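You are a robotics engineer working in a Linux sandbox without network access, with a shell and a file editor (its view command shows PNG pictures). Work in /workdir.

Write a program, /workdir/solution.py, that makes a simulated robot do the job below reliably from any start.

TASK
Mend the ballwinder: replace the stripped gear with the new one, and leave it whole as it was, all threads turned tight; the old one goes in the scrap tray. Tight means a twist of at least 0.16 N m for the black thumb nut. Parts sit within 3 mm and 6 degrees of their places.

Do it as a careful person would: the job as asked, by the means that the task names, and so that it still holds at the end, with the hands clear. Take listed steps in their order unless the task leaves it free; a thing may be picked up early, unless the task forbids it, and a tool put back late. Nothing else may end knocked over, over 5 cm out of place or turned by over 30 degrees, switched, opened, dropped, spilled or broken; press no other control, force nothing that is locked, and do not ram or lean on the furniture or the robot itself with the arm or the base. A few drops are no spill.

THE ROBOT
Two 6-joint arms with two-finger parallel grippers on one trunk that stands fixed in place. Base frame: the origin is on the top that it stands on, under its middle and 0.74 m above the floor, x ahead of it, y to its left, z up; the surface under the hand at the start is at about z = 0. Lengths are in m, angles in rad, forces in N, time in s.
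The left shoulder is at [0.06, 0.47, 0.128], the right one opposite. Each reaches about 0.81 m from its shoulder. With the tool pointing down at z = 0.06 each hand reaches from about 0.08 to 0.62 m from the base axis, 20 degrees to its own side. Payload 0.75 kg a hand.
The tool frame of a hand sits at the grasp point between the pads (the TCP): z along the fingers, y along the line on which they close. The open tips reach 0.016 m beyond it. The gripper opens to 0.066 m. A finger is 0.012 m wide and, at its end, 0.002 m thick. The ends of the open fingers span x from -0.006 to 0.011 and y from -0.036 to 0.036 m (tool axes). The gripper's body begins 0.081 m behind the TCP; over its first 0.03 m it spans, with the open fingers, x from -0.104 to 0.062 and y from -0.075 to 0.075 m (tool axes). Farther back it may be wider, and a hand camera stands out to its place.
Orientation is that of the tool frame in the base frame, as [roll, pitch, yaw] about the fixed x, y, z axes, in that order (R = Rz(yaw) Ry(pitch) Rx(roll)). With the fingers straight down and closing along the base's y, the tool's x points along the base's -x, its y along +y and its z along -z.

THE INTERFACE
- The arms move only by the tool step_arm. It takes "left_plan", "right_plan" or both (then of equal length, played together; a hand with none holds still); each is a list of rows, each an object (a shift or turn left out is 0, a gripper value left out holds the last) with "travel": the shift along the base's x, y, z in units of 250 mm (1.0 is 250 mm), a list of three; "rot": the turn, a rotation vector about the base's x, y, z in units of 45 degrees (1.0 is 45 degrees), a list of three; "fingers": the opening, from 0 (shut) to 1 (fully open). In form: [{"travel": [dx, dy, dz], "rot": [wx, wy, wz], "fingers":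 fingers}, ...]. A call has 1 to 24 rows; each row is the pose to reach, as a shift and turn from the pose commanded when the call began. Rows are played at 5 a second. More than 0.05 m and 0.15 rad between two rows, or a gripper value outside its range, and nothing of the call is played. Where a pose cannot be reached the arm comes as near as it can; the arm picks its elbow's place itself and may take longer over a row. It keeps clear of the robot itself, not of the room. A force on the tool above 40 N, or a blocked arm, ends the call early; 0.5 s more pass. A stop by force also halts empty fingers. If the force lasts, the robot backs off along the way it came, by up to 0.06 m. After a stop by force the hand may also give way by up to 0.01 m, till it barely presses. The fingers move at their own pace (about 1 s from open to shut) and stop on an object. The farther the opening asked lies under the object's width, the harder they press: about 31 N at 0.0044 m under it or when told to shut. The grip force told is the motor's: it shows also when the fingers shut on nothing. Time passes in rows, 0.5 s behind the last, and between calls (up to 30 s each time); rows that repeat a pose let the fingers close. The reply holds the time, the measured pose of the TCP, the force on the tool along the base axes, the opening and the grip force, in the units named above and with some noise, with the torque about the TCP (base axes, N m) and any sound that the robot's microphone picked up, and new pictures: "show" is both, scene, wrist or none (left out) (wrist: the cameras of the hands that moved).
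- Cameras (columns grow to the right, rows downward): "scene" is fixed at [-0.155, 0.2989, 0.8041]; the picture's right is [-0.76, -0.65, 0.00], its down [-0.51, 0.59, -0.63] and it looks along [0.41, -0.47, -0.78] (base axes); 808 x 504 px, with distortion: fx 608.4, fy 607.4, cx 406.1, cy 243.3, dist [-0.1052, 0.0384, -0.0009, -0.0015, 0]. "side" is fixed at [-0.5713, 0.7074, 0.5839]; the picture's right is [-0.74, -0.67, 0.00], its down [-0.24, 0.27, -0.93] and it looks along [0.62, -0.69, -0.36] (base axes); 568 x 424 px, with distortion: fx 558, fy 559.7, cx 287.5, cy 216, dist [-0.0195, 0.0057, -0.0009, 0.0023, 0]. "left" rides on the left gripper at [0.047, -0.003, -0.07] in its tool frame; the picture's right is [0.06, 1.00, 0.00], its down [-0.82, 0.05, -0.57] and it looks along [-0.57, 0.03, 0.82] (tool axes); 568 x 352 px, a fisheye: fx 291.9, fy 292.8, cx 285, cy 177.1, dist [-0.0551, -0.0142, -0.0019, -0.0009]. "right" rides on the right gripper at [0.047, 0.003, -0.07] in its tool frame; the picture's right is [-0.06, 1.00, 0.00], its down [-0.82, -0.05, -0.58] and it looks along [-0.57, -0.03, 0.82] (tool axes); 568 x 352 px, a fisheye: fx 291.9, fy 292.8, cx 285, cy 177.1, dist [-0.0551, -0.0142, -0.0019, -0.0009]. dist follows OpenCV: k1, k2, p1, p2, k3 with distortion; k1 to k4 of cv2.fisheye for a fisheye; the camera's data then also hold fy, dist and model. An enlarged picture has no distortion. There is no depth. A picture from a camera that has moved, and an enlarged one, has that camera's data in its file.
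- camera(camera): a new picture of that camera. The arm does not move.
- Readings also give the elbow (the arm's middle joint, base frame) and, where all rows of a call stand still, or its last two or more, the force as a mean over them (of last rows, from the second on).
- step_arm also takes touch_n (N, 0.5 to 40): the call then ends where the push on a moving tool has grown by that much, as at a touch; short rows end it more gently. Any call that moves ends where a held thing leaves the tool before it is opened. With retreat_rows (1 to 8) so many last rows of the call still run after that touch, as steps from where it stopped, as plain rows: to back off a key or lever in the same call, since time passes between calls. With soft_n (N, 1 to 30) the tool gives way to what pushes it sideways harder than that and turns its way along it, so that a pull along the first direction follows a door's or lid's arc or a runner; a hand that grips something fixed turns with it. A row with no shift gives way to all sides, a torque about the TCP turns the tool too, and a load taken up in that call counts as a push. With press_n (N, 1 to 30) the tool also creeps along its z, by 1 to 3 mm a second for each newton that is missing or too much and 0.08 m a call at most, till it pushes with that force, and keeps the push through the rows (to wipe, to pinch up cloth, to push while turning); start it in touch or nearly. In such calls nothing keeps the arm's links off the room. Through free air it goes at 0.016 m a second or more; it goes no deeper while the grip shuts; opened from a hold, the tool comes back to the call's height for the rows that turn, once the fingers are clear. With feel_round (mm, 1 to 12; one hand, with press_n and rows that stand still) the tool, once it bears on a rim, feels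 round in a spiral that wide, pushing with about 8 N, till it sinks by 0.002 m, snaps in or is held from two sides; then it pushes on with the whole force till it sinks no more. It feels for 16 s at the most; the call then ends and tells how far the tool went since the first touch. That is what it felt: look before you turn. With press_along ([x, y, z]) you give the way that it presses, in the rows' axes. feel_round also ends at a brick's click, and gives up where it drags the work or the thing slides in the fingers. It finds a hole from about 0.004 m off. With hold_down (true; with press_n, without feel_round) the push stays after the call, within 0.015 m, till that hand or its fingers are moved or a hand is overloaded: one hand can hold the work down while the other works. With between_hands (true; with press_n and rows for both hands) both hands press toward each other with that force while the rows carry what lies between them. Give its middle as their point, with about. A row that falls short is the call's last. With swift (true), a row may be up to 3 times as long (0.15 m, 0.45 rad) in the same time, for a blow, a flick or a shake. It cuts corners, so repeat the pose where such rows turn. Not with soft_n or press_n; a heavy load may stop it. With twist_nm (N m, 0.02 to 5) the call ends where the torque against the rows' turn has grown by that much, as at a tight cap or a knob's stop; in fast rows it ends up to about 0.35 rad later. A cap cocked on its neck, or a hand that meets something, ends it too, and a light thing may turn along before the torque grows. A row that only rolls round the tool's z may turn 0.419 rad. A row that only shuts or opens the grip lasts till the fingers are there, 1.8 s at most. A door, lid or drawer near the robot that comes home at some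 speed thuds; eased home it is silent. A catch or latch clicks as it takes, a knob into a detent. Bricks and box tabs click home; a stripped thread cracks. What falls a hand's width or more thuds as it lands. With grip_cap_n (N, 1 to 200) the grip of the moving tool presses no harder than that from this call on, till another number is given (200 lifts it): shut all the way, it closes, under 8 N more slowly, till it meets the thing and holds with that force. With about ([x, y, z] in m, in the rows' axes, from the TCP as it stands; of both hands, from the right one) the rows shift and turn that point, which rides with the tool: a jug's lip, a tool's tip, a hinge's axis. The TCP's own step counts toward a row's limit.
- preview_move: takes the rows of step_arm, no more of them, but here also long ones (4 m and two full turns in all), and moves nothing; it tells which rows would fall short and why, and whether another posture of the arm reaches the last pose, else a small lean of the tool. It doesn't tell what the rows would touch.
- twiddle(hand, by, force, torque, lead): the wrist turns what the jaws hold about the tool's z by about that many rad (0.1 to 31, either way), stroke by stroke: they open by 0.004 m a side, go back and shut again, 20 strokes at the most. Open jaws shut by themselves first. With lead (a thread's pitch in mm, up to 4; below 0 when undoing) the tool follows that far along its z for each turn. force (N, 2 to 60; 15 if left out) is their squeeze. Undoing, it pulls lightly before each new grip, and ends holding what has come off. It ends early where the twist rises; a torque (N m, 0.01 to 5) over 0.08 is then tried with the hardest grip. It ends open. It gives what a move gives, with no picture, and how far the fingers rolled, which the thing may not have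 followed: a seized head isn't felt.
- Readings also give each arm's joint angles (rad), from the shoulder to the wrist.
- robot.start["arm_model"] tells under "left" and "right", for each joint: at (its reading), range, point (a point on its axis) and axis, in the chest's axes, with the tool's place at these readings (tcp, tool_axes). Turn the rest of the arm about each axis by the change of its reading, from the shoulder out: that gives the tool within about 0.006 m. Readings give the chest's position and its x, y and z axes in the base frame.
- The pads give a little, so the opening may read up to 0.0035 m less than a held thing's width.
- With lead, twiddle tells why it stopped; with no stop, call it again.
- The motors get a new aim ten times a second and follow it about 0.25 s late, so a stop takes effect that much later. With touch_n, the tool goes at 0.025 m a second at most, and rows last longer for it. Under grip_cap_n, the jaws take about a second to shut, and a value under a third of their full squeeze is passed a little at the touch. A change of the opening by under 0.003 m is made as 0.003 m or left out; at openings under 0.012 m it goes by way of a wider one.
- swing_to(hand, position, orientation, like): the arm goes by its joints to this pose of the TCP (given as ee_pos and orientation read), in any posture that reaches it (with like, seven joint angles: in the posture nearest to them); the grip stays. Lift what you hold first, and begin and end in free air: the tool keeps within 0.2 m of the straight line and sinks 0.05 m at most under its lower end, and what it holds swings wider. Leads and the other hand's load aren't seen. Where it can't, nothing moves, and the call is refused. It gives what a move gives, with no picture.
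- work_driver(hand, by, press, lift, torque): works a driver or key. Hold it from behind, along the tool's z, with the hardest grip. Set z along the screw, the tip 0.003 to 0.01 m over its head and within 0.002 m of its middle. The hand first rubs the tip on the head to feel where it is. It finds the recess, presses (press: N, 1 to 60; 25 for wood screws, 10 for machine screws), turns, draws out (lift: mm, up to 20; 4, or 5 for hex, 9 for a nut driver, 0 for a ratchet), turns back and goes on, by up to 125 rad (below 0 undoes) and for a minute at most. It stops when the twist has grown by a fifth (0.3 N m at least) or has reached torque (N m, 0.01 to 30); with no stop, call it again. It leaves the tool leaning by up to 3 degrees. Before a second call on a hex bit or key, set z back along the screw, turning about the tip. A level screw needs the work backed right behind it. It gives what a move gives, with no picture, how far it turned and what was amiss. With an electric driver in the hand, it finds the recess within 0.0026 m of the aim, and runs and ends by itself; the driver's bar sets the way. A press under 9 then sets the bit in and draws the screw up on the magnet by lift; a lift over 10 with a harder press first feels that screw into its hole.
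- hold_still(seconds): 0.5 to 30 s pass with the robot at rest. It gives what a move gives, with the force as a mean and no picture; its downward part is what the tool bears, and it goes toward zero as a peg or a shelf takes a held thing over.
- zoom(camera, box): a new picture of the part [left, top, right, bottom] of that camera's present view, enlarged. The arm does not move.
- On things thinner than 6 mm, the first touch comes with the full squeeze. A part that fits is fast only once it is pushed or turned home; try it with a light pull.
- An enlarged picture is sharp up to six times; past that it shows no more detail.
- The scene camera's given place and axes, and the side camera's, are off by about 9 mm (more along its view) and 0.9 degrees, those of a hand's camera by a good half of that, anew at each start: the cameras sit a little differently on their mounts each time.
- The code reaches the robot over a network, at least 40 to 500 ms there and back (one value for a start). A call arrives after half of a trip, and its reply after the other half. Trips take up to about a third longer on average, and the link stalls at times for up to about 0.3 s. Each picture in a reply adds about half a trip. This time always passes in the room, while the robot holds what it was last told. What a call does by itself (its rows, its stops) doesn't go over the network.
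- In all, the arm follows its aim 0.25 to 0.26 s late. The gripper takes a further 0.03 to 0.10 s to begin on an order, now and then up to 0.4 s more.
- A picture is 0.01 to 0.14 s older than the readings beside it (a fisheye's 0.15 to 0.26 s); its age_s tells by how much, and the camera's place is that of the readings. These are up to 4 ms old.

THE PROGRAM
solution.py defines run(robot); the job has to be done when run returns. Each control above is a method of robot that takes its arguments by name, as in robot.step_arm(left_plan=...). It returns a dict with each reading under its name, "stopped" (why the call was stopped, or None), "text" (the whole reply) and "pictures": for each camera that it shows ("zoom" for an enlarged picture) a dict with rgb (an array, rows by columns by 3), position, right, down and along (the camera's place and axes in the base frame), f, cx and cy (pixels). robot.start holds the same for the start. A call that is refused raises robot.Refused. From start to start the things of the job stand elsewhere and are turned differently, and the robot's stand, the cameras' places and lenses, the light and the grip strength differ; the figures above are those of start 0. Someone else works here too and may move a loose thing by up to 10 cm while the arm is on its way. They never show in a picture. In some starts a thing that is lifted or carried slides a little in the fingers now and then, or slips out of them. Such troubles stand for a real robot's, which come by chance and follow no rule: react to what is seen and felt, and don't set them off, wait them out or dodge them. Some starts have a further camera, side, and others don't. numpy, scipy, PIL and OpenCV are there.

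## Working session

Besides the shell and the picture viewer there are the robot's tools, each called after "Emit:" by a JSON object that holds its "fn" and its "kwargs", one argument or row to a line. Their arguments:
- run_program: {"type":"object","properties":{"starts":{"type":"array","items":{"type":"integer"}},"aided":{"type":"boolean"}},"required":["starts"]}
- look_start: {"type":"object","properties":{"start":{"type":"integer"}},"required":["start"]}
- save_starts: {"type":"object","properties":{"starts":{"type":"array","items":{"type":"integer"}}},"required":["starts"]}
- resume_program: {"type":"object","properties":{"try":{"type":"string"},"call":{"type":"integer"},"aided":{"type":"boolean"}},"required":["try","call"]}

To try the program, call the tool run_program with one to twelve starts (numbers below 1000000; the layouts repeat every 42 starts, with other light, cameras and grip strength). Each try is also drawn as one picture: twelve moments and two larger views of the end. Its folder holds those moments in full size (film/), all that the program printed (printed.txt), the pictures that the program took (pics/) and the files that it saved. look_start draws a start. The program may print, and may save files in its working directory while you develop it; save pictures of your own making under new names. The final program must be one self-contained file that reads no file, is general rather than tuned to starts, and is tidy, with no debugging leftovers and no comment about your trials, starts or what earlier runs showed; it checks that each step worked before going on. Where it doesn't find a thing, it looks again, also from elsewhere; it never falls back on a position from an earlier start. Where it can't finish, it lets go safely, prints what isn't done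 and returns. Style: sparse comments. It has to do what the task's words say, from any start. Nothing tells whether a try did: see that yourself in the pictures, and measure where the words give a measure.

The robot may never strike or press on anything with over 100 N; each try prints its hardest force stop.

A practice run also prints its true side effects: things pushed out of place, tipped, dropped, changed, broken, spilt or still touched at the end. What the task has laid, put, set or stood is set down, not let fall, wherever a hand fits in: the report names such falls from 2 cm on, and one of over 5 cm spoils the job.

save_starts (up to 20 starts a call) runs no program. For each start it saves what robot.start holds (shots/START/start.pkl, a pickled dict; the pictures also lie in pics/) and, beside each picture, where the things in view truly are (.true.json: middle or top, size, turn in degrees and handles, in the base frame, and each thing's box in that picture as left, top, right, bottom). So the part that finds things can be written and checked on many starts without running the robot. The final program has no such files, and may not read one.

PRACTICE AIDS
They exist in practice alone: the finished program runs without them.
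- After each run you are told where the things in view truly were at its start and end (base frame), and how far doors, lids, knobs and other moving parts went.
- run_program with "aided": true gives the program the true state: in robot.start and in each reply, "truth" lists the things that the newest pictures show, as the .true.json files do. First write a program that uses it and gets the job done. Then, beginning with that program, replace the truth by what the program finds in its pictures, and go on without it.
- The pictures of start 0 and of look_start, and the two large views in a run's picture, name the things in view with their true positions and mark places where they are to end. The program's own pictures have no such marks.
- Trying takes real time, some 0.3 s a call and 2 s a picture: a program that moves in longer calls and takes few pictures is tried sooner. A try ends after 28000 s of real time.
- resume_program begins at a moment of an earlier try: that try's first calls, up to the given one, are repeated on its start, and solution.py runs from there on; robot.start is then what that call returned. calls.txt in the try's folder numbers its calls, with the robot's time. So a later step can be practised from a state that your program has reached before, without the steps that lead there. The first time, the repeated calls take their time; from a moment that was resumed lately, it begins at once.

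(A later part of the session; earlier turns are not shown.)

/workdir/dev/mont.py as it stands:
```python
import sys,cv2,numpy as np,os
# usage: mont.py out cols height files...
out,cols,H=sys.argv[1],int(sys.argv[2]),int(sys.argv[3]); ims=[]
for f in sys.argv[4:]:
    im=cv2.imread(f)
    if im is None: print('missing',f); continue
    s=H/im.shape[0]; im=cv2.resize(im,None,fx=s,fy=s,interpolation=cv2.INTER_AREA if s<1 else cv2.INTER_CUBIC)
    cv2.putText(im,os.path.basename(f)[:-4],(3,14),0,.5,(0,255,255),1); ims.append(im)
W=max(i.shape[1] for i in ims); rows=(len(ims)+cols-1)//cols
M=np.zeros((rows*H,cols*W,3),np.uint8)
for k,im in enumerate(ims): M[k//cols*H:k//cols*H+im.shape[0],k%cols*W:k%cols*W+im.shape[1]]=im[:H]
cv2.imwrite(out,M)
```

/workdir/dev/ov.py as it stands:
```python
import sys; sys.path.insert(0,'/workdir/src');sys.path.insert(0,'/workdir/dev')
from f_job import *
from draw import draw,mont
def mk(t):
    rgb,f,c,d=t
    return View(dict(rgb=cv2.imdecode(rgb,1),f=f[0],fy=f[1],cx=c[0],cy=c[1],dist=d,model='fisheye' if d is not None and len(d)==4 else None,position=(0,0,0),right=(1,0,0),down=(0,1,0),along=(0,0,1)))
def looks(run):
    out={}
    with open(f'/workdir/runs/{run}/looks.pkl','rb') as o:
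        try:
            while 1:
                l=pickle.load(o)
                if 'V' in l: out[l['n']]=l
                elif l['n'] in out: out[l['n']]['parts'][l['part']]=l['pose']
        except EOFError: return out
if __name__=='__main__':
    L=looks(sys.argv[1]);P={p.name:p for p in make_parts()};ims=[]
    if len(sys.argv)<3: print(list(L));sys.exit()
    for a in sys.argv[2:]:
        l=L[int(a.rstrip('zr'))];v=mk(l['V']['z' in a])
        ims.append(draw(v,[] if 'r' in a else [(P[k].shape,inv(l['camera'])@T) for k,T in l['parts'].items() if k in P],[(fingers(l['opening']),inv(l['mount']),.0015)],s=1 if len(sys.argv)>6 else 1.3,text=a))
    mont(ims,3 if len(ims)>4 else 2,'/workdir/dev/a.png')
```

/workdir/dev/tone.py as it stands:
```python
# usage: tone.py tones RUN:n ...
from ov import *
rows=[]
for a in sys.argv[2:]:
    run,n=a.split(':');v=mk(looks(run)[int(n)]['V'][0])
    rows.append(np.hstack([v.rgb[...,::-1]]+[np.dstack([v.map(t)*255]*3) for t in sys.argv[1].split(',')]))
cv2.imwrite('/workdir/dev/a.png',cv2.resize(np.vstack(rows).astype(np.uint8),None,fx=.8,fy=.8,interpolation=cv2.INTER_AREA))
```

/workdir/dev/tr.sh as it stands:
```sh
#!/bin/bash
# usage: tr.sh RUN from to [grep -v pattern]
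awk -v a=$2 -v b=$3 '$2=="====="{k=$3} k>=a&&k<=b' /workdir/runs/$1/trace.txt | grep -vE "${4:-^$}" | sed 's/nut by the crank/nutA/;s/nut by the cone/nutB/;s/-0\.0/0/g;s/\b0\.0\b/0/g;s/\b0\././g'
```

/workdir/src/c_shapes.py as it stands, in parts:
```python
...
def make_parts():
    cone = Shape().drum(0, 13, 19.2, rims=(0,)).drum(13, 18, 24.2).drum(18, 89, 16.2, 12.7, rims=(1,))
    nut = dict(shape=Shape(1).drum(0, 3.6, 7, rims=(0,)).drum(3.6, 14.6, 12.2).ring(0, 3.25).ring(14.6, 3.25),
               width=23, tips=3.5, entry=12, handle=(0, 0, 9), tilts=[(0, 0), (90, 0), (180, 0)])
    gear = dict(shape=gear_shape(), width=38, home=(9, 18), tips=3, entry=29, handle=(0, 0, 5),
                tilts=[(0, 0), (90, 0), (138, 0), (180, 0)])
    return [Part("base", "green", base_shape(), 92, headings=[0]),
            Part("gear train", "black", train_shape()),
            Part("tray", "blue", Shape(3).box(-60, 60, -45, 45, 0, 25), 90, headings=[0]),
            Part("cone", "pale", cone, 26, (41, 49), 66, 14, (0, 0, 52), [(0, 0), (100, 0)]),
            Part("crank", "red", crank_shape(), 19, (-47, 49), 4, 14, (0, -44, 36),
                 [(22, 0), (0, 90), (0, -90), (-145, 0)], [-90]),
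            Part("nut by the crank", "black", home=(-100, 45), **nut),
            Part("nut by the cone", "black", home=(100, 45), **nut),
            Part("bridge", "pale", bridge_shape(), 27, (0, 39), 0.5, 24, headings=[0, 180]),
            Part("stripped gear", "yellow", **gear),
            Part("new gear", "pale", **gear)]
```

Emit:
{"fn": "run_program", "kwargs": {
  "starts": [0,2,12,17,22,35,8,15],
  "aided": true
}}

```text
start 0: the program ran to its end; ended at 1226 s after 1265 calls; force stops 0; side effects: none; picture: runs/030_start0/film.png
truly, at the start (base frame, m): large drive gear middle [0.14, 0.097, 0.035], turned -90.0 degrees; spindle pinion middle [0.14, 0.009, 0.035], turned -90.0 degrees; new gear middle [0.114, -0.157, 0.01], turned -24.0 degrees; bridge plate middle [0.14, 0.05, 0.042], turned -90.0 degrees; black thumb nut middle [0.14, 0.15, 0.052], turned -90.0 degrees; black thumb nut middle [0.14, -0.05, 0.052], turned -90.0 degrees; ballwinder crank middle [0.119, 0.097, 0.073], turned -90.0 degrees; winding cone middle [0.14, 0.009, 0.094], turned -90.0 degrees; stripped gear middle [0.14, 0.041, 0.028], turned -90.0 degrees; scrap tray top [0.249, -0.297, 0.004], turned -79.0 degrees; leaflet middle [0.445, 0.062, 0.133], turned -74.0 degrees; ballwinder base middle [0.14, 0.05, 0.029], turned -90.0 degrees; scrap tray middle [0.249, -0.297, 0.013], turned -79.0 degrees
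truly, at the end (base frame, m): large drive gear middle [0.136, 0.088, 0.035], turned -93.0 degrees; spindle pinion middle [0.132, 0.0, 0.035], turned -86.0 degrees; new gear middle [0.134, 0.033, 0.028], turned 3.0 degrees; bridge plate middle [0.134, 0.041, 0.042], turned -92.0 degrees; black thumb nut middle [0.137, 0.141, 0.052], turned 146.0 degrees; black thumb nut middle [0.131, -0.059, 0.052], turned 75.0 degrees; ballwinder crank middle [0.115, 0.089, 0.073], turned -92.0 degrees; winding cone middle [0.132, 0.0, 0.094], turned 45.0 degrees; stripped gear middle [0.249, -0.298, 0.014], turned -145.0 degrees; scrap tray top [0.249, -0.297, 0.004], turned -79.0 degrees; scrap tray middle [0.249, -0.297, 0.013], turned -79.0 degrees; ballwinder base middle [0.134, 0.041, 0.029], turned -92.0 degrees; leaflet middle [0.445, 0.062, 0.133], turned -74.0 degrees
Setback: the cone isn't where it was.
ALL DONE
real 1995

start 2: the program ran to its end; ended at 1741 s after 1129 calls; force stops 0; side effects: none; picture: runs/030_start2/film.png
truly, at the start (base frame, m): large drive gear middle [0.14, 0.097, 0.035], turned -90.0 degrees; spindle pinion middle [0.14, 0.009, 0.035], turned -90.0 degrees; new gear middle [0.046, -0.149, 0.01], turned -136.0 degrees; bridge plate middle [0.14, 0.05, 0.042], turned -90.0 degrees; black thumb nut middle [0.14, 0.15, 0.052], turned -90.0 degrees; black thumb nut middle [0.14, -0.05, 0.052], turned -90.0 degrees; ballwinder crank middle [0.119, 0.097, 0.073], turned -90.0 degrees; winding cone middle [0.14, 0.009, 0.094], turned -90.0 degrees; stripped gear middle [0.14, 0.041, 0.028], turned -90.0 degrees; scrap tray top [0.227, -0.246, 0.004], turned -122.0 degrees; leaflet middle [0.405, 0.084, 0.133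], turned -79.0 degrees; scrap tray middle [0.227, -0.246, 0.013], turned -122.0 degrees; ballwinder base middle [0.14, 0.05, 0.029], turned -90.0 degrees
truly, at the end (base frame, m): large drive gear middle [0.138, 0.094, 0.035], turned -90.0 degrees; spindle pinion middle [0.137, 0.006, 0.035], turned -90.0 degrees; new gear middle [0.137, 0.038, 0.028], turned -120.0 degrees; bridge plate middle [0.137, 0.047, 0.042], turned -90.0 degrees; black thumb nut middle [0.138, 0.148, 0.052], turned 166.0 degrees; black thumb nut middle [0.136, -0.052, 0.052], turned 120.0 degrees; ballwinder crank middle [0.117, 0.094, 0.073], turned -90.0 degrees; winding cone middle [0.137, 0.006, 0.094], turned 44.0 degrees; stripped gear middle [0.228, -0.245, 0.014], turned -70.0 degrees; scrap tray top [0.227, -0.246, 0.004], turned -122.0 degrees; scrap tray middle [0.227, -0.246, 0.013], turned -122.0 degrees; ballwinder base middle [0.137, 0.048, 0.029], turned -90.0 degrees; leaflet middle [0.405, 0.084, 0.133], turned -79.0 degrees
ALL DONE
real 2448

start 12: the program ran to its end; ended at 1763 s after 1255 calls; force stops 0; side effects: none; picture: runs/030_start12/film.png
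truly, at the start (base frame, m): large drive gear middle [0.14, 0.097, 0.035], turned -90.0 degrees; spindle pinion middle [0.14, 0.009, 0.035], turned -90.0 degrees; new gear middle [-0.002, -0.089, 0.01], turned -161.0 degrees; bridge plate middle [0.14, 0.05, 0.042], turned -90.0 degrees; black thumb nut middle [0.14, 0.15, 0.052], turned -90.0 degrees; black thumb nut middle [0.14, -0.05, 0.052], turned -90.0 degrees; ballwinder crank middle [0.119, 0.097, 0.073], turned -90.0 degrees; winding cone middle [0.14, 0.009, 0.094], turned -90.0 degrees; stripped gear middle [0.14, 0.041, 0.028], turned -90.0 degrees; scrap tray top [0.305, -0.284, 0.004], turned -105.0 degrees; leaflet middle [0.36, 0.124, 0.133], turned -73.0 degrees; scrap tray middle [0.305, -0.284, 0.013], turned -105.0 degrees; ballwinder base middle [0.14, 0.05, 0.029], turned -90.0 degrees
truly, at the end (base frame, m): large drive gear middle [0.136, 0.089, 0.035], turned -92.0 degrees; spindle pinion middle [0.133, 0.001, 0.035], turned -92.0 degrees; new gear middle [0.134, 0.033, 0.028], turned -170.0 degrees; bridge plate middle [0.135, 0.041, 0.042], turned -92.0 degrees; black thumb nut middle [0.137, 0.142, 0.052], turned 81.0 degrees; black thumb nut middle [0.132, -0.058, 0.052], turned 105.0 degrees; ballwinder crank middle [0.115, 0.089, 0.073], turned -92.0 degrees; winding cone middle [0.133, 0.001, 0.094], turned 30.0 degrees; stripped gear middle [0.309, -0.284, 0.014], turned -174.0 degrees; scrap tray top [0.305, -0.284, 0.004], turned -105.0 degrees; scrap tray middle [0.305, -0.284, 0.013], turned -105.0 degrees; leaflet middle [0.36, 0.124, 0.133], turned -73.0 degrees; ballwinder base middle [0.134, 0.042, 0.029], turned -92.0 degrees
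Setback: the right arm was stopped on its way.
Setback: the right arm was stopped on its way.
Setback: the new gear isn't where it was.
ALL DONE
real 2528

start 17: the program ran to its end; ended at 1199 s after 1206 calls; force stops 0; side effects: none; picture: runs/030_start17/film.png
truly, at the start (base frame, m): large drive gear middle [0.14, 0.097, 0.035], turned -90.0 degrees; spindle pinion middle [0.14, 0.009, 0.035], turned -90.0 degrees; new gear middle [0.263, -0.09, 0.01], turned -81.0 degrees; bridge plate middle [0.14, 0.05, 0.042], turned -90.0 degrees; black thumb nut middle [0.14, 0.15, 0.052], turned -90.0 degrees; black thumb nut middle [0.14, -0.05, 0.052], turned -90.0 degrees; ballwinder crank middle [0.119, 0.097, 0.073], turned -90.0 degrees; winding cone middle [0.14, 0.009, 0.094], turned -90.0 degrees; stripped gear middle [0.14, 0.041, 0.028], turned -90.0 degrees; scrap tray top [0.119, -0.282, 0.004], turned -81.0 degrees; leaflet middle [0.43, -0.038, 0.133], turned -85.0 degrees; ballwinder base middle [0.14, 0.05, 0.029], turned -90.0 degrees; scrap tray middle [0.119, -0.282, 0.013], turned -81.0 degrees
truly, at the end (base frame, m): large drive gear middle [0.136, 0.084, 0.035], turned -92.0 degrees; spindle pinion middle [0.134, -0.004, 0.035], turned -91.0 degrees; new gear middle [0.135, 0.029, 0.028], turned -24.0 degrees; bridge plate middle [0.135, 0.037, 0.042], turned -92.0 degrees; black thumb nut middle [0.138, 0.137, 0.052], turned 167.0 degrees; black thumb nut middle [0.132, -0.062, 0.052], turned -60.0 degrees; ballwinder crank middle [0.116, 0.085, 0.073], turned -92.0 degrees; winding cone middle [0.134, -0.004, 0.094], turned 42.0 degrees; stripped gear middle [0.12, -0.283, 0.014], turned -159.0 degrees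; scrap tray top [0.119, -0.282, 0.004], turned -81.0 degrees; scrap tray middle [0.119, -0.282, 0.013], turned -81.0 degrees; ballwinder base middle [0.135, 0.037, 0.029], turned -92.0 degrees; leaflet middle [0.43, -0.038, 0.133], turned -85.0 degrees
ALL DONE
real 1901

start 22: the program ran to its end; ended at 949 s after 900 calls; force stops 0; side effects: none; picture: runs/030_start22/film.png
truly, at the start (base frame, m): large drive gear middle [0.11, -0.147, 0.035], turned 90.0 degrees; spindle pinion middle [0.11, -0.059, 0.035], turned 90.0 degrees; new gear middle [0.162, 0.06, 0.01], turned 35.0 degrees; bridge plate middle [0.11, -0.1, 0.042], turned 90.0 degrees; black thumb nut middle [0.11, -0.2, 0.052], turned 90.0 degrees; black thumb nut middle [0.11, 0.0, 0.052], turned 90.0 degrees; ballwinder crank middle [0.131, -0.147, 0.073], turned 90.0 degrees; winding cone middle [0.11, -0.059, 0.094], turned 90.0 degrees; stripped gear middle [0.11, -0.091, 0.028], turned 90.0 degrees; scrap tray top [0.209, 0.235, 0.004], turned 73.0 degrees; ballwinder base middle [0.11, -0.1, 0.029], turned 90.0 degrees; scrap tray middle [0.209, 0.235, 0.013], turned 73.0 degrees
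truly, at the end (base frame, m): large drive gear middle [0.109, -0.15, 0.035], turned 90.0 degrees; spindle pinion middle [0.11, -0.063, 0.035], turned 90.0 degrees; new gear middle [0.109, -0.094, 0.028], turned 87.0 degrees; bridge plate middle [0.222, -0.188, 0.003], turned 76.0 degrees; black thumb nut middle [0.144, -0.266, 0.008], turned 106.0 degrees; black thumb nut middle [0.213, -0.002, 0.008], turned 138.0 degrees; ballwinder crank middle [0.075, -0.234, 0.026], turned 180.0 degrees; winding cone middle [0.094, 0.126, 0.045], turned -43.0 degrees; stripped gear middle [0.209, 0.235, 0.014], turned 145.0 degrees; scrap tray top [0.209, 0.236, 0.004], turned 73.0 degrees; ballwinder base middle [0.109, -0.103, 0.029], turned 90.0 degrees; scrap tray middle [0.209, 0.236, 0.013], turned 73.0 degrees; leaflet middle [-0.193, -0.06, 0.133], turned 94.0 degrees
Setback: the cone isn't where it was.
Setback: the cone isn't where it was.
Setback: the cone isn't where it was.
Setback: the cone isn't where it was.
Setback: the cone isn't where it was.
Setback: the cone isn't where it was.
FAILED in 8 fit the bridge Trouble('too many setbacks')
real 1429

start 35: the program ran to its end; ended at 1605 s after 1550 calls; force stops 0; side effects: none; picture: runs/030_start35/film.png
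truly, at the start (base frame, m): large drive gear middle [0.11, -0.147, 0.035], turned 90.0 degrees; spindle pinion middle [0.11, -0.059, 0.035], turned 90.0 degrees; new gear middle [0.249, -0.006, 0.01], turned 31.0 degrees; bridge plate middle [0.11, -0.1, 0.042], turned 90.0 degrees; black thumb nut middle [0.11, -0.2, 0.052], turned 90.0 degrees; black thumb nut middle [0.11, 0.0, 0.052], turned 90.0 degrees; ballwinder crank middle [0.131, -0.147, 0.073], turned 90.0 degrees; winding cone middle [0.11, -0.059, 0.094], turned 90.0 degrees; stripped gear middle [0.11, -0.091, 0.028], turned 90.0 degrees; scrap tray top [0.047, 0.232, 0.004], turned -147.0 degrees; ballwinder base middle [0.11, -0.1, 0.029], turned 90.0 degrees
truly, at the end (base frame, m): large drive gear middle [0.106, -0.138, 0.035], turned 93.0 degrees; spindle pinion middle [0.104, -0.05, 0.035], turned 92.0 degrees; new gear middle [0.104, -0.082, 0.028], turned 104.0 degrees; bridge plate middle [0.105, -0.09, 0.042], turned 92.0 degrees; black thumb nut middle [0.108, -0.191, 0.052], turned -167.0 degrees; black thumb nut middle [0.101, 0.009, 0.052], turned -158.0 degrees; ballwinder crank middle [0.127, -0.137, 0.073], turned 92.0 degrees; winding cone middle [0.104, -0.05, 0.094], turned -61.0 degrees; stripped gear middle [0.046, 0.228, 0.014], turned 96.0 degrees; scrap tray top [0.044, 0.231, 0.004], turned -147.0 degrees; scrap tray middle [0.044, 0.231, 0.013], turned -147.0 degrees; ballwinder base middle [0.105, -0.091, 0.029], turned 92.0 degrees
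Setback: the nut by the crank won't come off.
Setback: the new gear isn't where it was.
ALL DONE
real 2568

start 8: the program ran to its end; ended at 1461 s after 1173 calls; force stops 0; side effects: none; picture: runs/030_start8/film.png
truly, at the start (base frame, m): large drive gear middle [0.11, -0.097, 0.035], turned 90.0 degrees; spindle pinion middle [0.11, -0.009, 0.035], turned 90.0 degrees; new gear middle [0.019, 0.115, 0.01], turned -133.0 degrees; bridge plate middle [0.11, -0.05, 0.042], turned 90.0 degrees; black thumb nut middle [0.11, -0.15, 0.052], turned 90.0 degrees; black thumb nut middle [0.11, 0.05, 0.052], turned 90.0 degrees; ballwinder crank middle [0.131, -0.097, 0.073], turned 90.0 degrees; winding cone middle [0.11, -0.009, 0.094], turned 90.0 degrees; stripped gear middle [0.11, -0.041, 0.028], turned 90.0 degrees; scrap tray top [0.204, 0.273, 0.004], turned -29.0 degrees; scrap tray middle [0.204, 0.273, 0.013], turned -29.0 degrees; ballwinder base middle [0.11, -0.05, 0.029], turned 90.0 degrees
truly, at the end (base frame, m): large drive gear middle [0.108, -0.09, 0.035], turned 92.0 degrees; spindle pinion middle [0.107, -0.002, 0.035], turned 88.0 degrees; new gear middle [0.107, -0.034, 0.028], turned -164.0 degrees; bridge plate middle [0.108, -0.042, 0.042], turned 91.0 degrees; black thumb nut middle [0.109, -0.143, 0.052], turned 135.0 degrees; black thumb nut middle [0.106, 0.057, 0.052], turned 120.0 degrees; ballwinder crank middle [0.129, -0.089, 0.073], turned 91.0 degrees; winding cone middle [0.107, -0.002, 0.094], turned -43.0 degrees; stripped gear middle [0.208, 0.271, 0.014], turned 81.0 degrees; scrap tray top [0.204, 0.273, 0.004], turned -29.0 degrees; scrap tray middle [0.204, 0.273, 0.013], turned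 -29.0 degrees; ballwinder base middle [0.107, -0.043, 0.029], turned 91.0 degrees
ALL DONE
real 2209

start 15: the program ran to its end; ended at 1388 s after 1416 calls; force stops 0; side effects: none; picture: runs/030_start15/film.png
truly, at the start (base frame, m): large drive gear middle [0.14, 0.097, 0.035], turned -90.0 degrees; spindle pinion middle [0.14, 0.009, 0.035], turned -90.0 degrees; new gear middle [0.013, -0.097, 0.01], turned 48.0 degrees; bridge plate middle [0.14, 0.05, 0.042], turned -90.0 degrees; black thumb nut middle [0.14, 0.15, 0.052], turned -90.0 degrees; black thumb nut middle [0.14, -0.05, 0.052], turned -90.0 degrees; ballwinder crank middle [0.119, 0.097, 0.073], turned -90.0 degrees; winding cone middle [0.14, 0.009, 0.094], turned -90.0 degrees; stripped gear middle [0.14, 0.041, 0.028], turned -90.0 degrees; scrap tray top [0.14, -0.237, 0.004], turned -2.0 degrees; leaflet middle [0.352, -0.018, 0.133], turned -97.0 degrees; ballwinder base middle [0.14, 0.05, 0.029], turned -90.0 degrees; scrap tray middle [0.14, -0.237, 0.013], turned -2.0 degrees
truly, at the end (base frame, m): large drive gear middle [0.134, 0.092, 0.035], turned -91.0 degrees; spindle pinion middle [0.133, 0.005, 0.035], turned -90.0 degrees; new gear middle [0.133, 0.037, 0.028], turned 89.0 degrees; bridge plate middle [0.134, 0.045, 0.042], turned -91.0 degrees; black thumb nut middle [0.135, 0.146, 0.052], turned -145.0 degrees; black thumb nut middle [0.131, -0.054, 0.052], turned 103.0 degrees; ballwinder crank middle [0.114, 0.093, 0.073], turned -91.0 degrees; winding cone middle [0.133, 0.005, 0.094], turned 52.0 degrees; stripped gear middle [0.14, -0.235, 0.014], turned -129.0 degrees; scrap tray top [0.141, -0.237, 0.004], turned -2.0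 degrees; scrap tray middle [0.141, -0.237, 0.013], turned -2.0 degrees; ballwinder base middle [0.133, 0.046, 0.029], turned -91.0 degrees; leaflet middle [0.352, -0.018, 0.133], turned -97.0 degrees
Setback: the fingers missed the new gear.
Setback: the cone isn't where it was.
Setback: the nut by the crank isn't where it was.
ALL DONE
real 2236
```

```bash
cd /workdir; mkdir -p dev/src_030; cp src/*.py dev/src_030/; s(){ grep -B$2 -m$3 SETBACK runs/030_start$1/trace.txt | sed 's/nut by the crank/nutA/;s/nut by the cone/nutB/' | cut -c1-220; echo ======; }; s 0 5 1; s 22 5 2; s 12 4 3; s 15 7 3
```

```text
787 ===== 9 tighten the nutA t=750 real=1203
788 route left [168.5 212.7 65.1] roll -0.9 lack 0 z [105.1 105.1]
793 wood cone 0.75 GONE
793 look l [0.1 1.2 0.3 -0.0 -0.1 -0.2] [0.1 -1.0 0.1] 0.74
793 locate nutA [0.5 -0.6 0.6 0.0 -0.0 -0.0] 0.94 0.97 True true-est [2.9 0.6 -1.3] tilt 0
793 SETBACK the cone isn't where it was
======
763 look r [0.4 -0.0 0.1 0.0 -0.1 -0.0] [-0.1 0.2 0.0] 0.69
763 locate bridge [0.1 -0.3 -0.3 0.0 0.0 0.2] 0.87 0.93 True true-est [-1 1.5 1.6] tilt 0
767 wood cone 0.78 GONE
767 look r [0.1 0.2 0.1 0.0 -0.1 -0.0] [-0.1 -0.1 -0.0] 0.70
767 locate bridge [0.3 -0.1 0.4 0.1 0.0 -0.0] 0.84 0.91 True true-est [-1 1.9 1.2] tilt 0
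767 SETBACK the cone isn't where it was
--
789 look r [-0.0 -0.0 0.0 0.0 -0.0 -0.0] [0.1 0.0 0.0] 0.70
789 locate bridge [-0.3 -0.0 -0.1 0.0 0.0 0.0] 0.88 0.93 True true-est [-1 1.6 1.4] tilt 0
793 wood cone 0.83 GONE
793 look r [0.2 0.0 0.0 0.0 -0.1 -0.0] [-0.1 0.1 -0.0] 0.73
793 locate bridge [0.2 -0.0 0.0 -0.1 0.0 0.0] 0.81 0.92 True true-est [-1 1.8 1.4] tilt 0
793 SETBACK the cone isn't where it was
======
516 ===== 6 scrap the stripped gear t=744 real=1094
517 route left [140.0 291.4 250.0] roll -0.2 lack 0 z [36.0 250.0]
519 route right [143.3 32.9 120.0] roll 0.1 lack 0 z [280.0 280.0]
520 !! step_arm right hand out of reach, approached as far as the arm can: row 13 (row 13: joint 5 at its end (1 is at the shoulder); short by 0.012 m and 0.017 rad)
520 SETBACK the right arm was stopped on its way
520 route right [140.0 -291.4 250.0] roll 0.2 lack 0 z [270.2 250.0]
523 route right [143.3 32.9 120.0] roll 0.1 lack 0 z [280.0 280.0]
524 !! step_arm right hand out of reach, approached as far as the arm can: row 13 (row 13: joint 5 at its end (1 is at the shoulder); short by 0.011 m and 0.017 rad)
524 SETBACK the right arm was stopped on its way
--
591 route right [4.6 -95.4 69.3] roll 2.4 lack 1 z [119.6 109.3]
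596 look r no winder
596 locate new gear [7.8 -36.4 1.8 0.0 0.0 2.5] 0.12 0.17 False true-est [30.4 2.2 -2] tilt 0
596 locate new gear [5.9 -46.0 4.1 -0.1 0.1 6.1] 0.11 0.35 False true-est [20.8 3.9 -4.3] tilt 0
596 SETBACK the new gear isn't where it was
======
579 !! step_arm right hand out of reach, approached as far as the arm can: row 1 (row 1: the arm would meet the robot's body; short by 0.007 m and 0.0 rad)
580 !! step_arm right hand out of reach, approached as far as the arm can: row 1 (row 1: the arm would meet the robot's body; short by 0.008 m and 0.0 rad)
581 !! step_arm right hand out of reach, approached as far as the arm can: row 1 (row 1: the arm would meet the robot's body; short by 0.008 m and 0.0 rad)
582 !! step_arm right hand out of reach, approached as far as the arm can: row 1 (row 1: the arm would meet the robot's body; short by 0.008 m and 0.0 rad)
583 !! step_arm right hand out of reach, approached as far as the arm can: row 1 (row 1: the arm would meet the robot's body; short by 0.008 m and 0.0 rad)
583 hand round r tip [141.5 -124.0 17.9] ax [-0.2 0.9] roll -2.4 F [-0.8 1.3 3.4] Tz -0.02 op 57.9
584 hand shut r tip [142.2 -124.0 15.5] ax [-0.2 0.4] roll -2.4 F [0.1 0.9 1.7] Tz -0.01 op 16.6
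584 SETBACK the fingers missed the new gear
--
599 spot new gear [0.0 -0.2 -0.5 -0.0 0.0 -0.1] tilt 0 1.33 0.94 true-est [-0.4 1.5 0.3] tilt 0
599 spot new gear [-1.7 -5.8 19.0 177.0 10.7 -2.3] tilt 177 1.26 0.44 true-est [-6.4 3.5 0.8] tilt 0
599 spot new gear [-2.6 -4.7 20.8 90.0 2.6 -2.6] tilt 90 1.20 0.31 true-est [-14.9 4.2 -11] tilt 0
599 locate new gear [0.0 -0.0 -2.9 -0.0 -0.0 5.5] 0.27 0.24 False true-est [134 -123 -18.1] tilt 0
599 route right [15.6 -93.4 120.0] roll -0.6 lack 0 z [127.9 127.9]
604 look r [-0.3 -0.4 1.5 -0.1 -0.0 -0.1] [0.1 0.4 0.0] 0.69
604 locate new gear [-0.7 -0.1 1.2 0.0 -0.0 0.1] 0.95 0.93 True true-est [-0.8 2.3 -0.9] tilt 0
604 SETBACK the cone isn't where it was
--
911 look l [-0.0 0.0 0.1 0.1 -0.0 0.0] [0.0 0.0 -0.0] 0.85
911 locate bridge [-0.1 0.5 -6.2 0.4 0.1 -0.2] 0.81 0.99 True true-est [2.5 -0.1 -0.2] tilt 0
912 ===== 9 tighten the nutA t=878 real=1385
913 route left [175.1 212.4 65.1] roll -0.9 lack 0 z [105.1 105.1]
918 look l [0.5 -0.3 0.4 0.2 -0.2 0.0] [-0.6 -0.3 0.1] 0.69
918 locate nutA [1.8 -33.7 1.9 0.0 -0.0 -0.0] 0.02 0.16 False true-est [21.4 58.1 -2.6] tilt 0
918 locate nutA [0.0 0.0 0.0 0.0 -0.0 0.0] 0.00 0.00 False true-est [55.1 59.8 -0.8] tilt 0
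918 SETBACK the nutA isn't where it was
======
```

```bash
cd /workdir; bash dev/tr.sh 030_start35 4 4 'look|sink|shut| up ' | cut -c1-150 | head -100; grep -h "wood" runs/030_start*/trace.txt | awk '{print $(NF-1),$NF}' | sort | uniq -c | sort -k3 | tail -30
```

```text
396 ===== 4 take off the nutA t=429 real=696
397 wood crank .40 
397 route right [107.2 -193.8 108.6] roll 0 lack 0 z [81.5 108.6]
402 locate nutA [.1 -.3 .3 .1 .1 0] .88 .99 True true-est [.4 .2 -.6] tilt 0
406 locate nutA [-.1 -.2 .6 .1 -.1 0] .85 .99 True true-est [.6 0 -1.2] tilt 0
410 locate nutA [-.2 -.2 .4 0 -.1 0] .87 1.00 True true-est [.8 -.2 -1.6] tilt 0
412 hand round r tip [-101.0 -.2 49.9] ax [-.1 .2] roll 0 F [.5 4.7 -2.0] Tz 04 op 42.9
417 locate nutA [.3 .3 -1.4 -.1 .1 0] .42 .00 False true-est [.5 .1 -.2] tilt 0
421 hand wound h=1.3 r tip [-99.5 .5 50.7] ax [.2 .2] roll -2.1 F [.6 2.0 -.5] Tz .00 op 33.8
423 drift [.5]
427 locate nutA [.1 .2 -.3 -.1 0 0] .80 .00 False true-est [-.2 .1 -.3] tilt 0
430 hand wound h=1.3 r tip [-100.7 .4 50.5] ax [.1 -.2] roll -2.1 F [.5 .7 -.7] Tz 04 op 33.8
432 drift [.7]
436 locate nutA [0 .1 .4 -.1 0 0] .72 .00 False true-est [-.2 0 -1] tilt 0
436 hand wound h=1.3 r tip [-99.5 .5 50.2] ax [0 -.3] roll -2.1 F [1.5 4.2 .2] Tz .04 op 34.1
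438 drift [.5]
442 locate nutA [.1 .2 1.0 -.1 0 0] .77 .00 False true-est [-.2 .1 -.7] tilt 0
444 hand wound h=1.3 r tip [-100.2 -1.1 49.7] ax [.1 -.3] roll -2.1 F [-.9 2.0 1.1] Tz .07 op 34.1
446 drift [.3]
450 locate nutA [.2 .2 1.7 -.1 .1 0] .78 .00 False true-est [-.2 .2 -.3] tilt 0
452 hand wound h=1.3 r tip [-101.6 -.4 48.0] ax [-.4 -.7] roll -2.1 F [.2 -.9 -.5] Tz 02 op 33.8
454 drift [.5]
458 locate nutA [.2 .1 2.4 -.1 .1 0] .66 .09 False true-est [-.1 .2 -1] tilt 0
461 hand wound h=1.3 r tip [-100.6 .7 48.6] ax [-.1 -.5] roll -2.1 F [.4 1.5 -1.0] Tz .06 op 34.2
463 drift [.4]
467 locate nutA [.3 .2 3.0 -.1 .1 0] .83 .00 False true-est [-.2 .3 -.7] tilt 0
469 hand wound h=1.3 r tip [-100.8 -.5 48.7] ax [-.2 -.6] roll -2.1 F [.4 1.2 -.7] Tz .01 op 33.8
471 drift [.5]
475 locate nutA [.2 .1 3.8 0 .1 0] .72 .00 False true-est [-.1 .2 -.4] tilt 0
475 hand wound h=1.3 r tip [-100.4 -.1 48.6] ax [-.6 -.7] roll -2.1 F [.3 3.6 -.1] Tz .05 op 34.2
477 drift [.7]
481 locate nutA [.2 .1 4.4 0 .1 0] .76 .09 False true-est [-.1 1.2 -1] tilt 0
484 hand wound h=1.3 r tip [-101.1 -.2 48.9] ax [-.1 .1] roll -2.1 F [.9 4.5 -1.2] Tz 05 op 33.8
486 drift [.5]
490 locate nutA [0 -.1 5.3 .1 0 0] .81 .00 False true-est [.1 -.7 -.9] tilt 0
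492 hand wound h=1.3 r tip [-101.8 -.6 48.9] ax [-.4 -.8] roll -2.1 F [-.2 -1.9 -.4] Tz 03 op 34.2
494 drift [.5]
498 locate nutA [.1 0 5.2 0 0 0] .74 .00 False true-est [-0 -.7 -.9] tilt 0
502 hand wound h=1.3 r tip [-100.3 .6 49.0] ax [.1 -.1] roll -2.1 F [.9 -1.0 -1.7] Tz 02 op 33.8
504 drift [.1]
508 locate nutA [.1 .1 5.1 -.1 0 0] .68 .00 False true-est [-.1 -.7 -.7] tilt 0
510 hand wound h=1.3 r tip [-99.9 -1.0 47.6] ax [-.3 -.4] roll -2.1 F [.5 2.0 -.7] Tz .03 op 34.1
512 drift [.2]
516 locate nutA [0 0 5.1 0 0 0] .79 .04 False true-est [-0 -.7 -.8] tilt 0
518 hand wound h=1.3 r tip [-101.1 -.6 49.0] ax [-.1 -.3] roll -2.1 F [.2 2.0 -1.4] Tz .04 op 33.8
520 drift [-.4]
524 locate nutA [.3 .2 5.3 -.1 .1 0] .66 .00 False true-est [-.2 1.3 -.9] tilt 0
524 hand wound h=1.3 r tip [-100.1 -.2 49.1] ax [-.1 -.9] roll -2.1 F [.4 4.1 -1.1] Tz .02 op 34.2
526 drift [.4]
530 locate nutA [.3 .1 5.5 0 .1 0] .83 .00 False true-est [-.1 1.3 -1.1] tilt 0
532 hand wound h=1.3 r tip [-101.1 .4 49.1] ax [-.4 -.7] roll -2.1 F [-.3 .4 -1.1] Tz .02 op 33.8
534 drift [0]
538 locate nutA [.2 .1 5.3 0 .1 0] .74 .00 False true-est [-.1 1.2 -.9] tilt 0
538 hand wound h=1.3 r tip [-100.1 .3 48.7] ax [-.5 -.7] roll -2.1 F [.2 1.6 -.7] Tz 01 op 34.1
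540 drift [.4]
544 locate nutA [0 -.1 5.1 0 0 0] .69 .00 False true-est [.1 1 -.8] tilt 0
546 hand wound h=1.3 r tip [-100.6 .7 48.0] ax [-.4 -.8] roll -2.1 F [-.3 .9 -1.6] Tz .04 op 33.8
548 drift [.1]
552 locate nutA [-.1 -.1 5.3 .1 0 0] .80 .00 False true-est [.1 .9 -.9] tilt 0
554 hand wound h=1.3 r tip [-101.3 .2 48.1] ax [-.4 -.6] roll -2.1 F [-.2 -2.0 -.5] Tz .00 op 34.1
556 drift [.4]
560 locate nutA [.1 0 5.2 0 0 0] .74 .19 False true-est [-0 1.1 -.9] tilt 0
563 hand wound h=1.3 r tip [-99.8 .2 48.9] ax [0 .4] roll -2.1 F [.6 4.2 0] Tz 01 op 33.8
565 drift [0]
569 locate nutA [0 -.2 5.7 .1 0 0] .88 .00 False true-est [.2 1 -1.3] tilt 0
571 hand wound h=1.3 r tip [-100.0 .7 49.1] ax [-.3 -.2] roll -2.1 F [.3 .2 .6] Tz .06 op 34.2
573 drift [.2]
577 locate nutA [.1 0 5.2 0 .1 0] .75 .00 False true-est [1 1.1 -.8] tilt 0
580 hand wound h=1.3 r tip [-101.2 -.3 48.4] ax [-.2 -.5] roll -2.1 F [.3 -.2 -.1] Tz 03 op 33.8
582 drift [.1]
586 locate nutA [.3 .2 5.3 -.1 .2 0] .68 .00 False true-est [.8 .4 -1] tilt 0
589 hand wound h=1.3 r tip [-99.0 1.0 49.5] ax [0 .1] roll -2.1 F [1.0 1.7 .7] Tz 03 op 34.2
591 drift [-.2]
591 SETBACK the nutA won't come off
593 route right [140.0 -291.3 250.0] roll .2 lack 0 z [103.3 250.0]
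596 wood crank .55 
596 route right [105.1 -197.0 109.9] roll 0 lack 0 z [251.3 109.9]
601 locate nutA [.2 .5 2.0 -.3 .1 0] .55 .99 True true-est [.5 1.2 2.4] tilt 0
606 locate nutA [-.2 -.2 1.9 .1 -.1 0] .57 .99 True true-est [.7 .9 .5] tilt 0
610 locate nutA [-.4 -.4 1.5 .3 -.2 .1] .71 .99 True true-est [1.1 .5 -1] tilt 0
614 hand round r tip [-100.1 .5 55.4] ax [0 .1] roll 0 F [-.8 -1.9 -1.3] Tz .09 op 42.7
619 locate nutA [.2 .3 .1 -.1 .1 0] .78 .00 False true-est [.8 .7 -1.1] tilt 0
622 hand wound h=6.7 r tip [-99.4 -.1 54.1] ax [.1 .4] roll -2.1 F [.3 2.6 .9] Tz 05 op 33.8
624 drift [1.1]
628 locate nutA [0 0 .7 0 0 0] .86 .00 False true-est [.1 0 -1.7] tilt 0
628 hand wound h=6.7 r tip [-99.9 -.2 54.0] ax [-.1 .3] roll -2.1 F [.7 3.2 1.1] Tz .03 op 34.2
630 drift [1.1]
634 locate nutA [0 .2 -.1 -.1 0 0] .75 .00 False true-est [.8 1 -1] tilt 0
634 hand wound h=6.7 r tip [-99.6 -.1 53.2] ax [-.3 -.2] roll -2.1 F [1.1 4.5 0] Tz 03 op 33.8
636 drift [.2]
640 locate nutA [.1 .2 0 -.1 0 0] .63 .00 False true-est [.8 1.1 -1] tilt 0
640 hand wound h=6.7 r tip [-100.0 -.6 53.5] ax [-.3 -.9] roll -2.1 F [.7 4.4 -.8] Tz 03 op 34.4
649 locate nutA [-.3 .2 .4 .1 .3 .1] .85 .00 False true-est [.1 .5 -1.3] tilt 0
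649 locate nutA [-.3 .2 .4 -.1 .4 0] .86 .00 False true-est [.1 .5 -1.3] tilt 0
649 place nutA [168.0 -272.0] -165 31
649 route right [168.9 -269.3 57.8] roll .1 lack 0 z [95.5 77.8]
654 locate nutA [-.1 -.3 .4 -.1 0 .1] .95 .98 True true-est [1.8 2.9 -1.5] tilt 1
666 locate nutA [1.6 1.9 .7 0 0 .1] .86 .99 True true-est [2.5 2.2 -1.2] tilt 0
      1 crank 0.23
      1 cone 0.24
      3 crank 0.24
      2 crank 0.25
      1 gear 0.26
      2 crank 0.26
      1 cone 0.28
      1 gear 0.29
      1 gear 0.30
      2 gear 0.32
      2 gear 0.33
      1 cone 0.35
      1 cone 0.37
      1 cone 0.39
      1 crank 0.40
      1 cone 0.41
      1 cone 0.43
      1 crank 0.44
      2 cone 0.48
      1 cone 0.53
      1 crank 0.53
      1 cone 0.54
      1 crank 0.55
      1 0.72 GONE
      1 0.75 GONE
      1 0.76 GONE
      1 0.84 GONE
      1 0.93 GONE
      2 0.78 GONE
      2 0.83 GONE
```

```bash
cd /workdir/dev; python tone.py black,wood 030_start35:427 030_start22:767 030_start0:793; cp a.png b.png; python ov.py 030_start22 767; cp a.png c.png; python ov.py 030_start12 596; cp a.png d.png;  python ov.py 030_start15 604 578; python mont.py a.png 3 400 c.png d.png a.png; cd ..;  bash dev/tr.sh 030_start12 0 0 | cut -c1-150; bash dev/tr.sh 030_start12 7 7 'sink|look' | cut -c1-150 | head -32; bash dev/tr.sh 030_start15 7 7 'sink|look' | cut -c1-190 | head -14
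```

```text
0 ===== 0 survey the table t=0 real=0
9 winder 1.74 1.40 1.38 1.09
14 look l [4.8 -16.6 2.3 -1.1 1.4 -1.2] [-7.9 11.9 1.7] .83
14 route left [146.8 189.9 185.0] roll 0 lack 0 z [257.3 185.0]
19 look l [8.7 3.8 -.3 .6 -.3 -1.4] [-2.0 3.4 -1.3] .78
19 route left [140.0 291.4 250.0] roll -.2 lack 0 z [184.0 250.0]
24 look r [4.7 -6.4 9.1 -.6 .1 .8] [-7.8 .8 -1.3] .87
24 route right [142.7 -129.6 185.0] roll 0 lack 0 z [266.5 185.0]
29 look r [-.3 -.3 -5.1 .8 .3 -.2] [0 2.6 .1] .81
29 route right [140.0 -291.4 250.0] roll .2 lack 0 z [179.1 250.0]
31 camera scene [-3.9 8.1 6.5 .9 .6 -.2] .78
31 camera side [-1.3 -10.3 3.7 .2 0 -.2] .78
31 spot tray [327.2 -298.2 -.7] 1.18 .70 true-est [-3.7 -15.2 1.3] tilt 0
31 spot new gear [244.3 278.2 0] .74 .20 true-est [376.3 -233.8 0] tilt 0
31 spot new gear [386.9 326.7 0] .70 .18 true-est [426.2 -375.9 0] tilt 0
31 spot new gear [-63.4 190.5 0] .70 .06 true-est [285.5 73.1 0] tilt 0
31 spot new gear [353.7 -96.3 0] .67 .31 true-est [2.9 -346.9 0] tilt 0
31 spot new gear [5.0 -96.6 .1] 1.32 .86 true-est [-.8 1.9 -.1] tilt 0
584 ===== 7 fit the new gear t=846 real=1205
585 route right [3.5 -98.6 120.0] roll 2.4 lack 0 z [145.2 145.2]
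591 locate new gear [1.1 3.3 .1 .2 0 .5] .92 .87 True true-est [1.8 -.4 -.2] tilt 0
591 route right [4.6 -95.4 69.3] roll 2.4 lack 1 z [119.6 109.3]
596 locate new gear [7.8 -36.4 1.8 0 0 2.5] .12 .17 False true-est [30.4 2.2 -2] tilt 0
596 locate new gear [5.9 -46.0 4.1 -.1 .1 6.1] .11 .35 False true-est [20.8 3.9 -4.3] tilt 0
596 SETBACK the new gear isn't where it was
598 route right [140.0 -291.4 250.0] roll .2 lack 0 z [114.8 250.0]
602 route right [14.9 -155.1 125.0] roll 0 lack 0 z [254.3 125.0]
607 spot new gear [7.4 -66.6 .4 .1 .3 -13.4] tilt 0 1.31 .94 true-est [-.3 3 -.6] tilt 0
607 spot new gear [7.6 -68.7 19.0 178.8 10.7 .4] tilt 179 1.31 .60 true-est [-2.6 2.7 .8] tilt 0
607 spot new gear [7.6 -72.0 21.7 25.9 157.2 54.7] tilt 140 1.30 .52 true-est [0 -.1 -4.2] tilt 0
607 locate new gear [0 0 2.1 -.1 0 -4.2] .30 .00 False true-est [192.2 -124.5 -23.1] tilt 0
607 route right [17.9 -189.5 70.6] roll 0 lack 0 z [122.1 110.6]
612 spot new gear [.1 -1.1 -.3 -.1 0 .1] tilt 0 1.29 .92 true-est [-1.9 2.6 -.3] tilt 0
612 spot new gear [.6 -6.1 18.5 176.8 -9.8 .3] tilt 177 1.22 .53 true-est [-7.6 2 .9] tilt 0
612 spot new gear [1.8 -4.9 20.4 89.2 -14.4 -9.2] tilt 90 1.16 .36 true-est [-15.5 3.3 -11] tilt 0
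612 locate new gear [0 0 7.9 0 .1 -.2] .39 .09 False true-est [192.2 -124.5 -28.9] tilt 0
612 route right [12.4 -158.7 120.0] roll .3 lack 0 z [130.2 130.2]
617 locate new gear [0 0 .3 0 0 0] .93 .91 True true-est [-2.1 2.7 -.6] tilt 0
617 route right [12.4 -158.7 69.7] roll .3 lack 0 z [120.4 109.7]
622 locate new gear [.5 .4 .1 -.1 -.1 0] .97 .88 True true-est [-1.7 2.2 -.7] tilt 0
626 locate new gear [.4 .1 -.1 0 -.1 -.1] .93 .88 True true-est [-1.6 1.8 -.6] tilt 0
631 locate new gear [0 .1 -.2 0 0 0] .93 .87 True true-est [-1.4 1.8 -.5] tilt 0
632 hand round r tip [203.4 -126.5 3.7] ax [0 -.3] roll .3 F [0 -4.1 .3] Tz 04 op 58.0
633 hand shut r tip [202.9 -126.3 4.3] ax [0 -.3] roll .3 F [.8 -2.8 -.5] Tz .00 op 37.6
633 hand up r tip [202.9 -126.3 4.3] ax [0 -.3] roll .3 F [.8 -2.8 -.5] Tz .00 op 37.6
637 locate new gear [.1 -.1 .1 0 0 0] .92 .90 True true-est [-.8 1.9 -.1] tilt 0
637 route right [143.8 33.2 88.7] roll .4 lack 0 z [100.8 100.8]
642 locate new gear [0 0 .1 0 0 0] .90 .87 True true-est [-.7 .8 -.4] tilt 0
649 locate new gear [0 0 0 0 0 0] .91 .87 True true-est [-.7 .3 .1] tilt 0
665 locate new gear [.4 -1.9 .4 -13.3 -2.5 -1.2] .86 .88 True true-est [-.7 .5 .1] tilt 13
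557 ===== 7 fit the new gear t=580 real=926
558 route right [23.3 -99.9 120.0] roll -2.4 lack 0 z [145.5 145.5]
563 locate new gear [-8.1 3.1 -.1 0 .3 -.5] .94 .94 True true-est [1.1 1.6 .1] tilt 0
563 route right [15.3 -96.9 69.0] roll -2.4 lack 1 z [117.0 109.0]
568 locate new gear [.7 -.4 -.2 .1 .4 0] .93 .92 True true-est [.7 .8 .3] tilt 0
573 locate new gear [.3 -.2 -.1 .1 .3 .1] .93 .92 True true-est [.5 .5 .4] tilt 0
574 !! step_arm right hand out of reach, approached as far as the arm can: row 3 (row 3: the arm would meet the robot's body; short by .003 m and 0 rad)
575 !! step_arm right hand out of reach, approached as far as the arm can: row 1 (row 1: the arm would meet the robot's body; short by .008 m and 0 rad)
578 locate new gear [.1 0 .1 .1 .2 -.1] .93 .92 True true-est [.4 .4 .3] tilt 0
579 !! step_arm right hand out of reach, approached as far as the arm can: row 1 (row 1: the arm would meet the robot's body; short by .007 m and 0 rad)
580 !! step_arm right hand out of reach, approached as far as the arm can: row 1 (row 1: the arm would meet the robot's body; short by .008 m and 0 rad)
581 !! step_arm right hand out of reach, approached as far as the arm can: row 1 (row 1: the arm would meet the robot's body; short by .008 m and 0 rad)
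582 !! step_arm right hand out of reach, approached as far as the arm can: row 1 (row 1: the arm would meet the robot's body; short by .008 m and 0 rad)
583 !! step_arm right hand out of reach, approached as far as the arm can: row 1 (row 1: the arm would meet the robot's body; short by .008 m and 0 rad)
```

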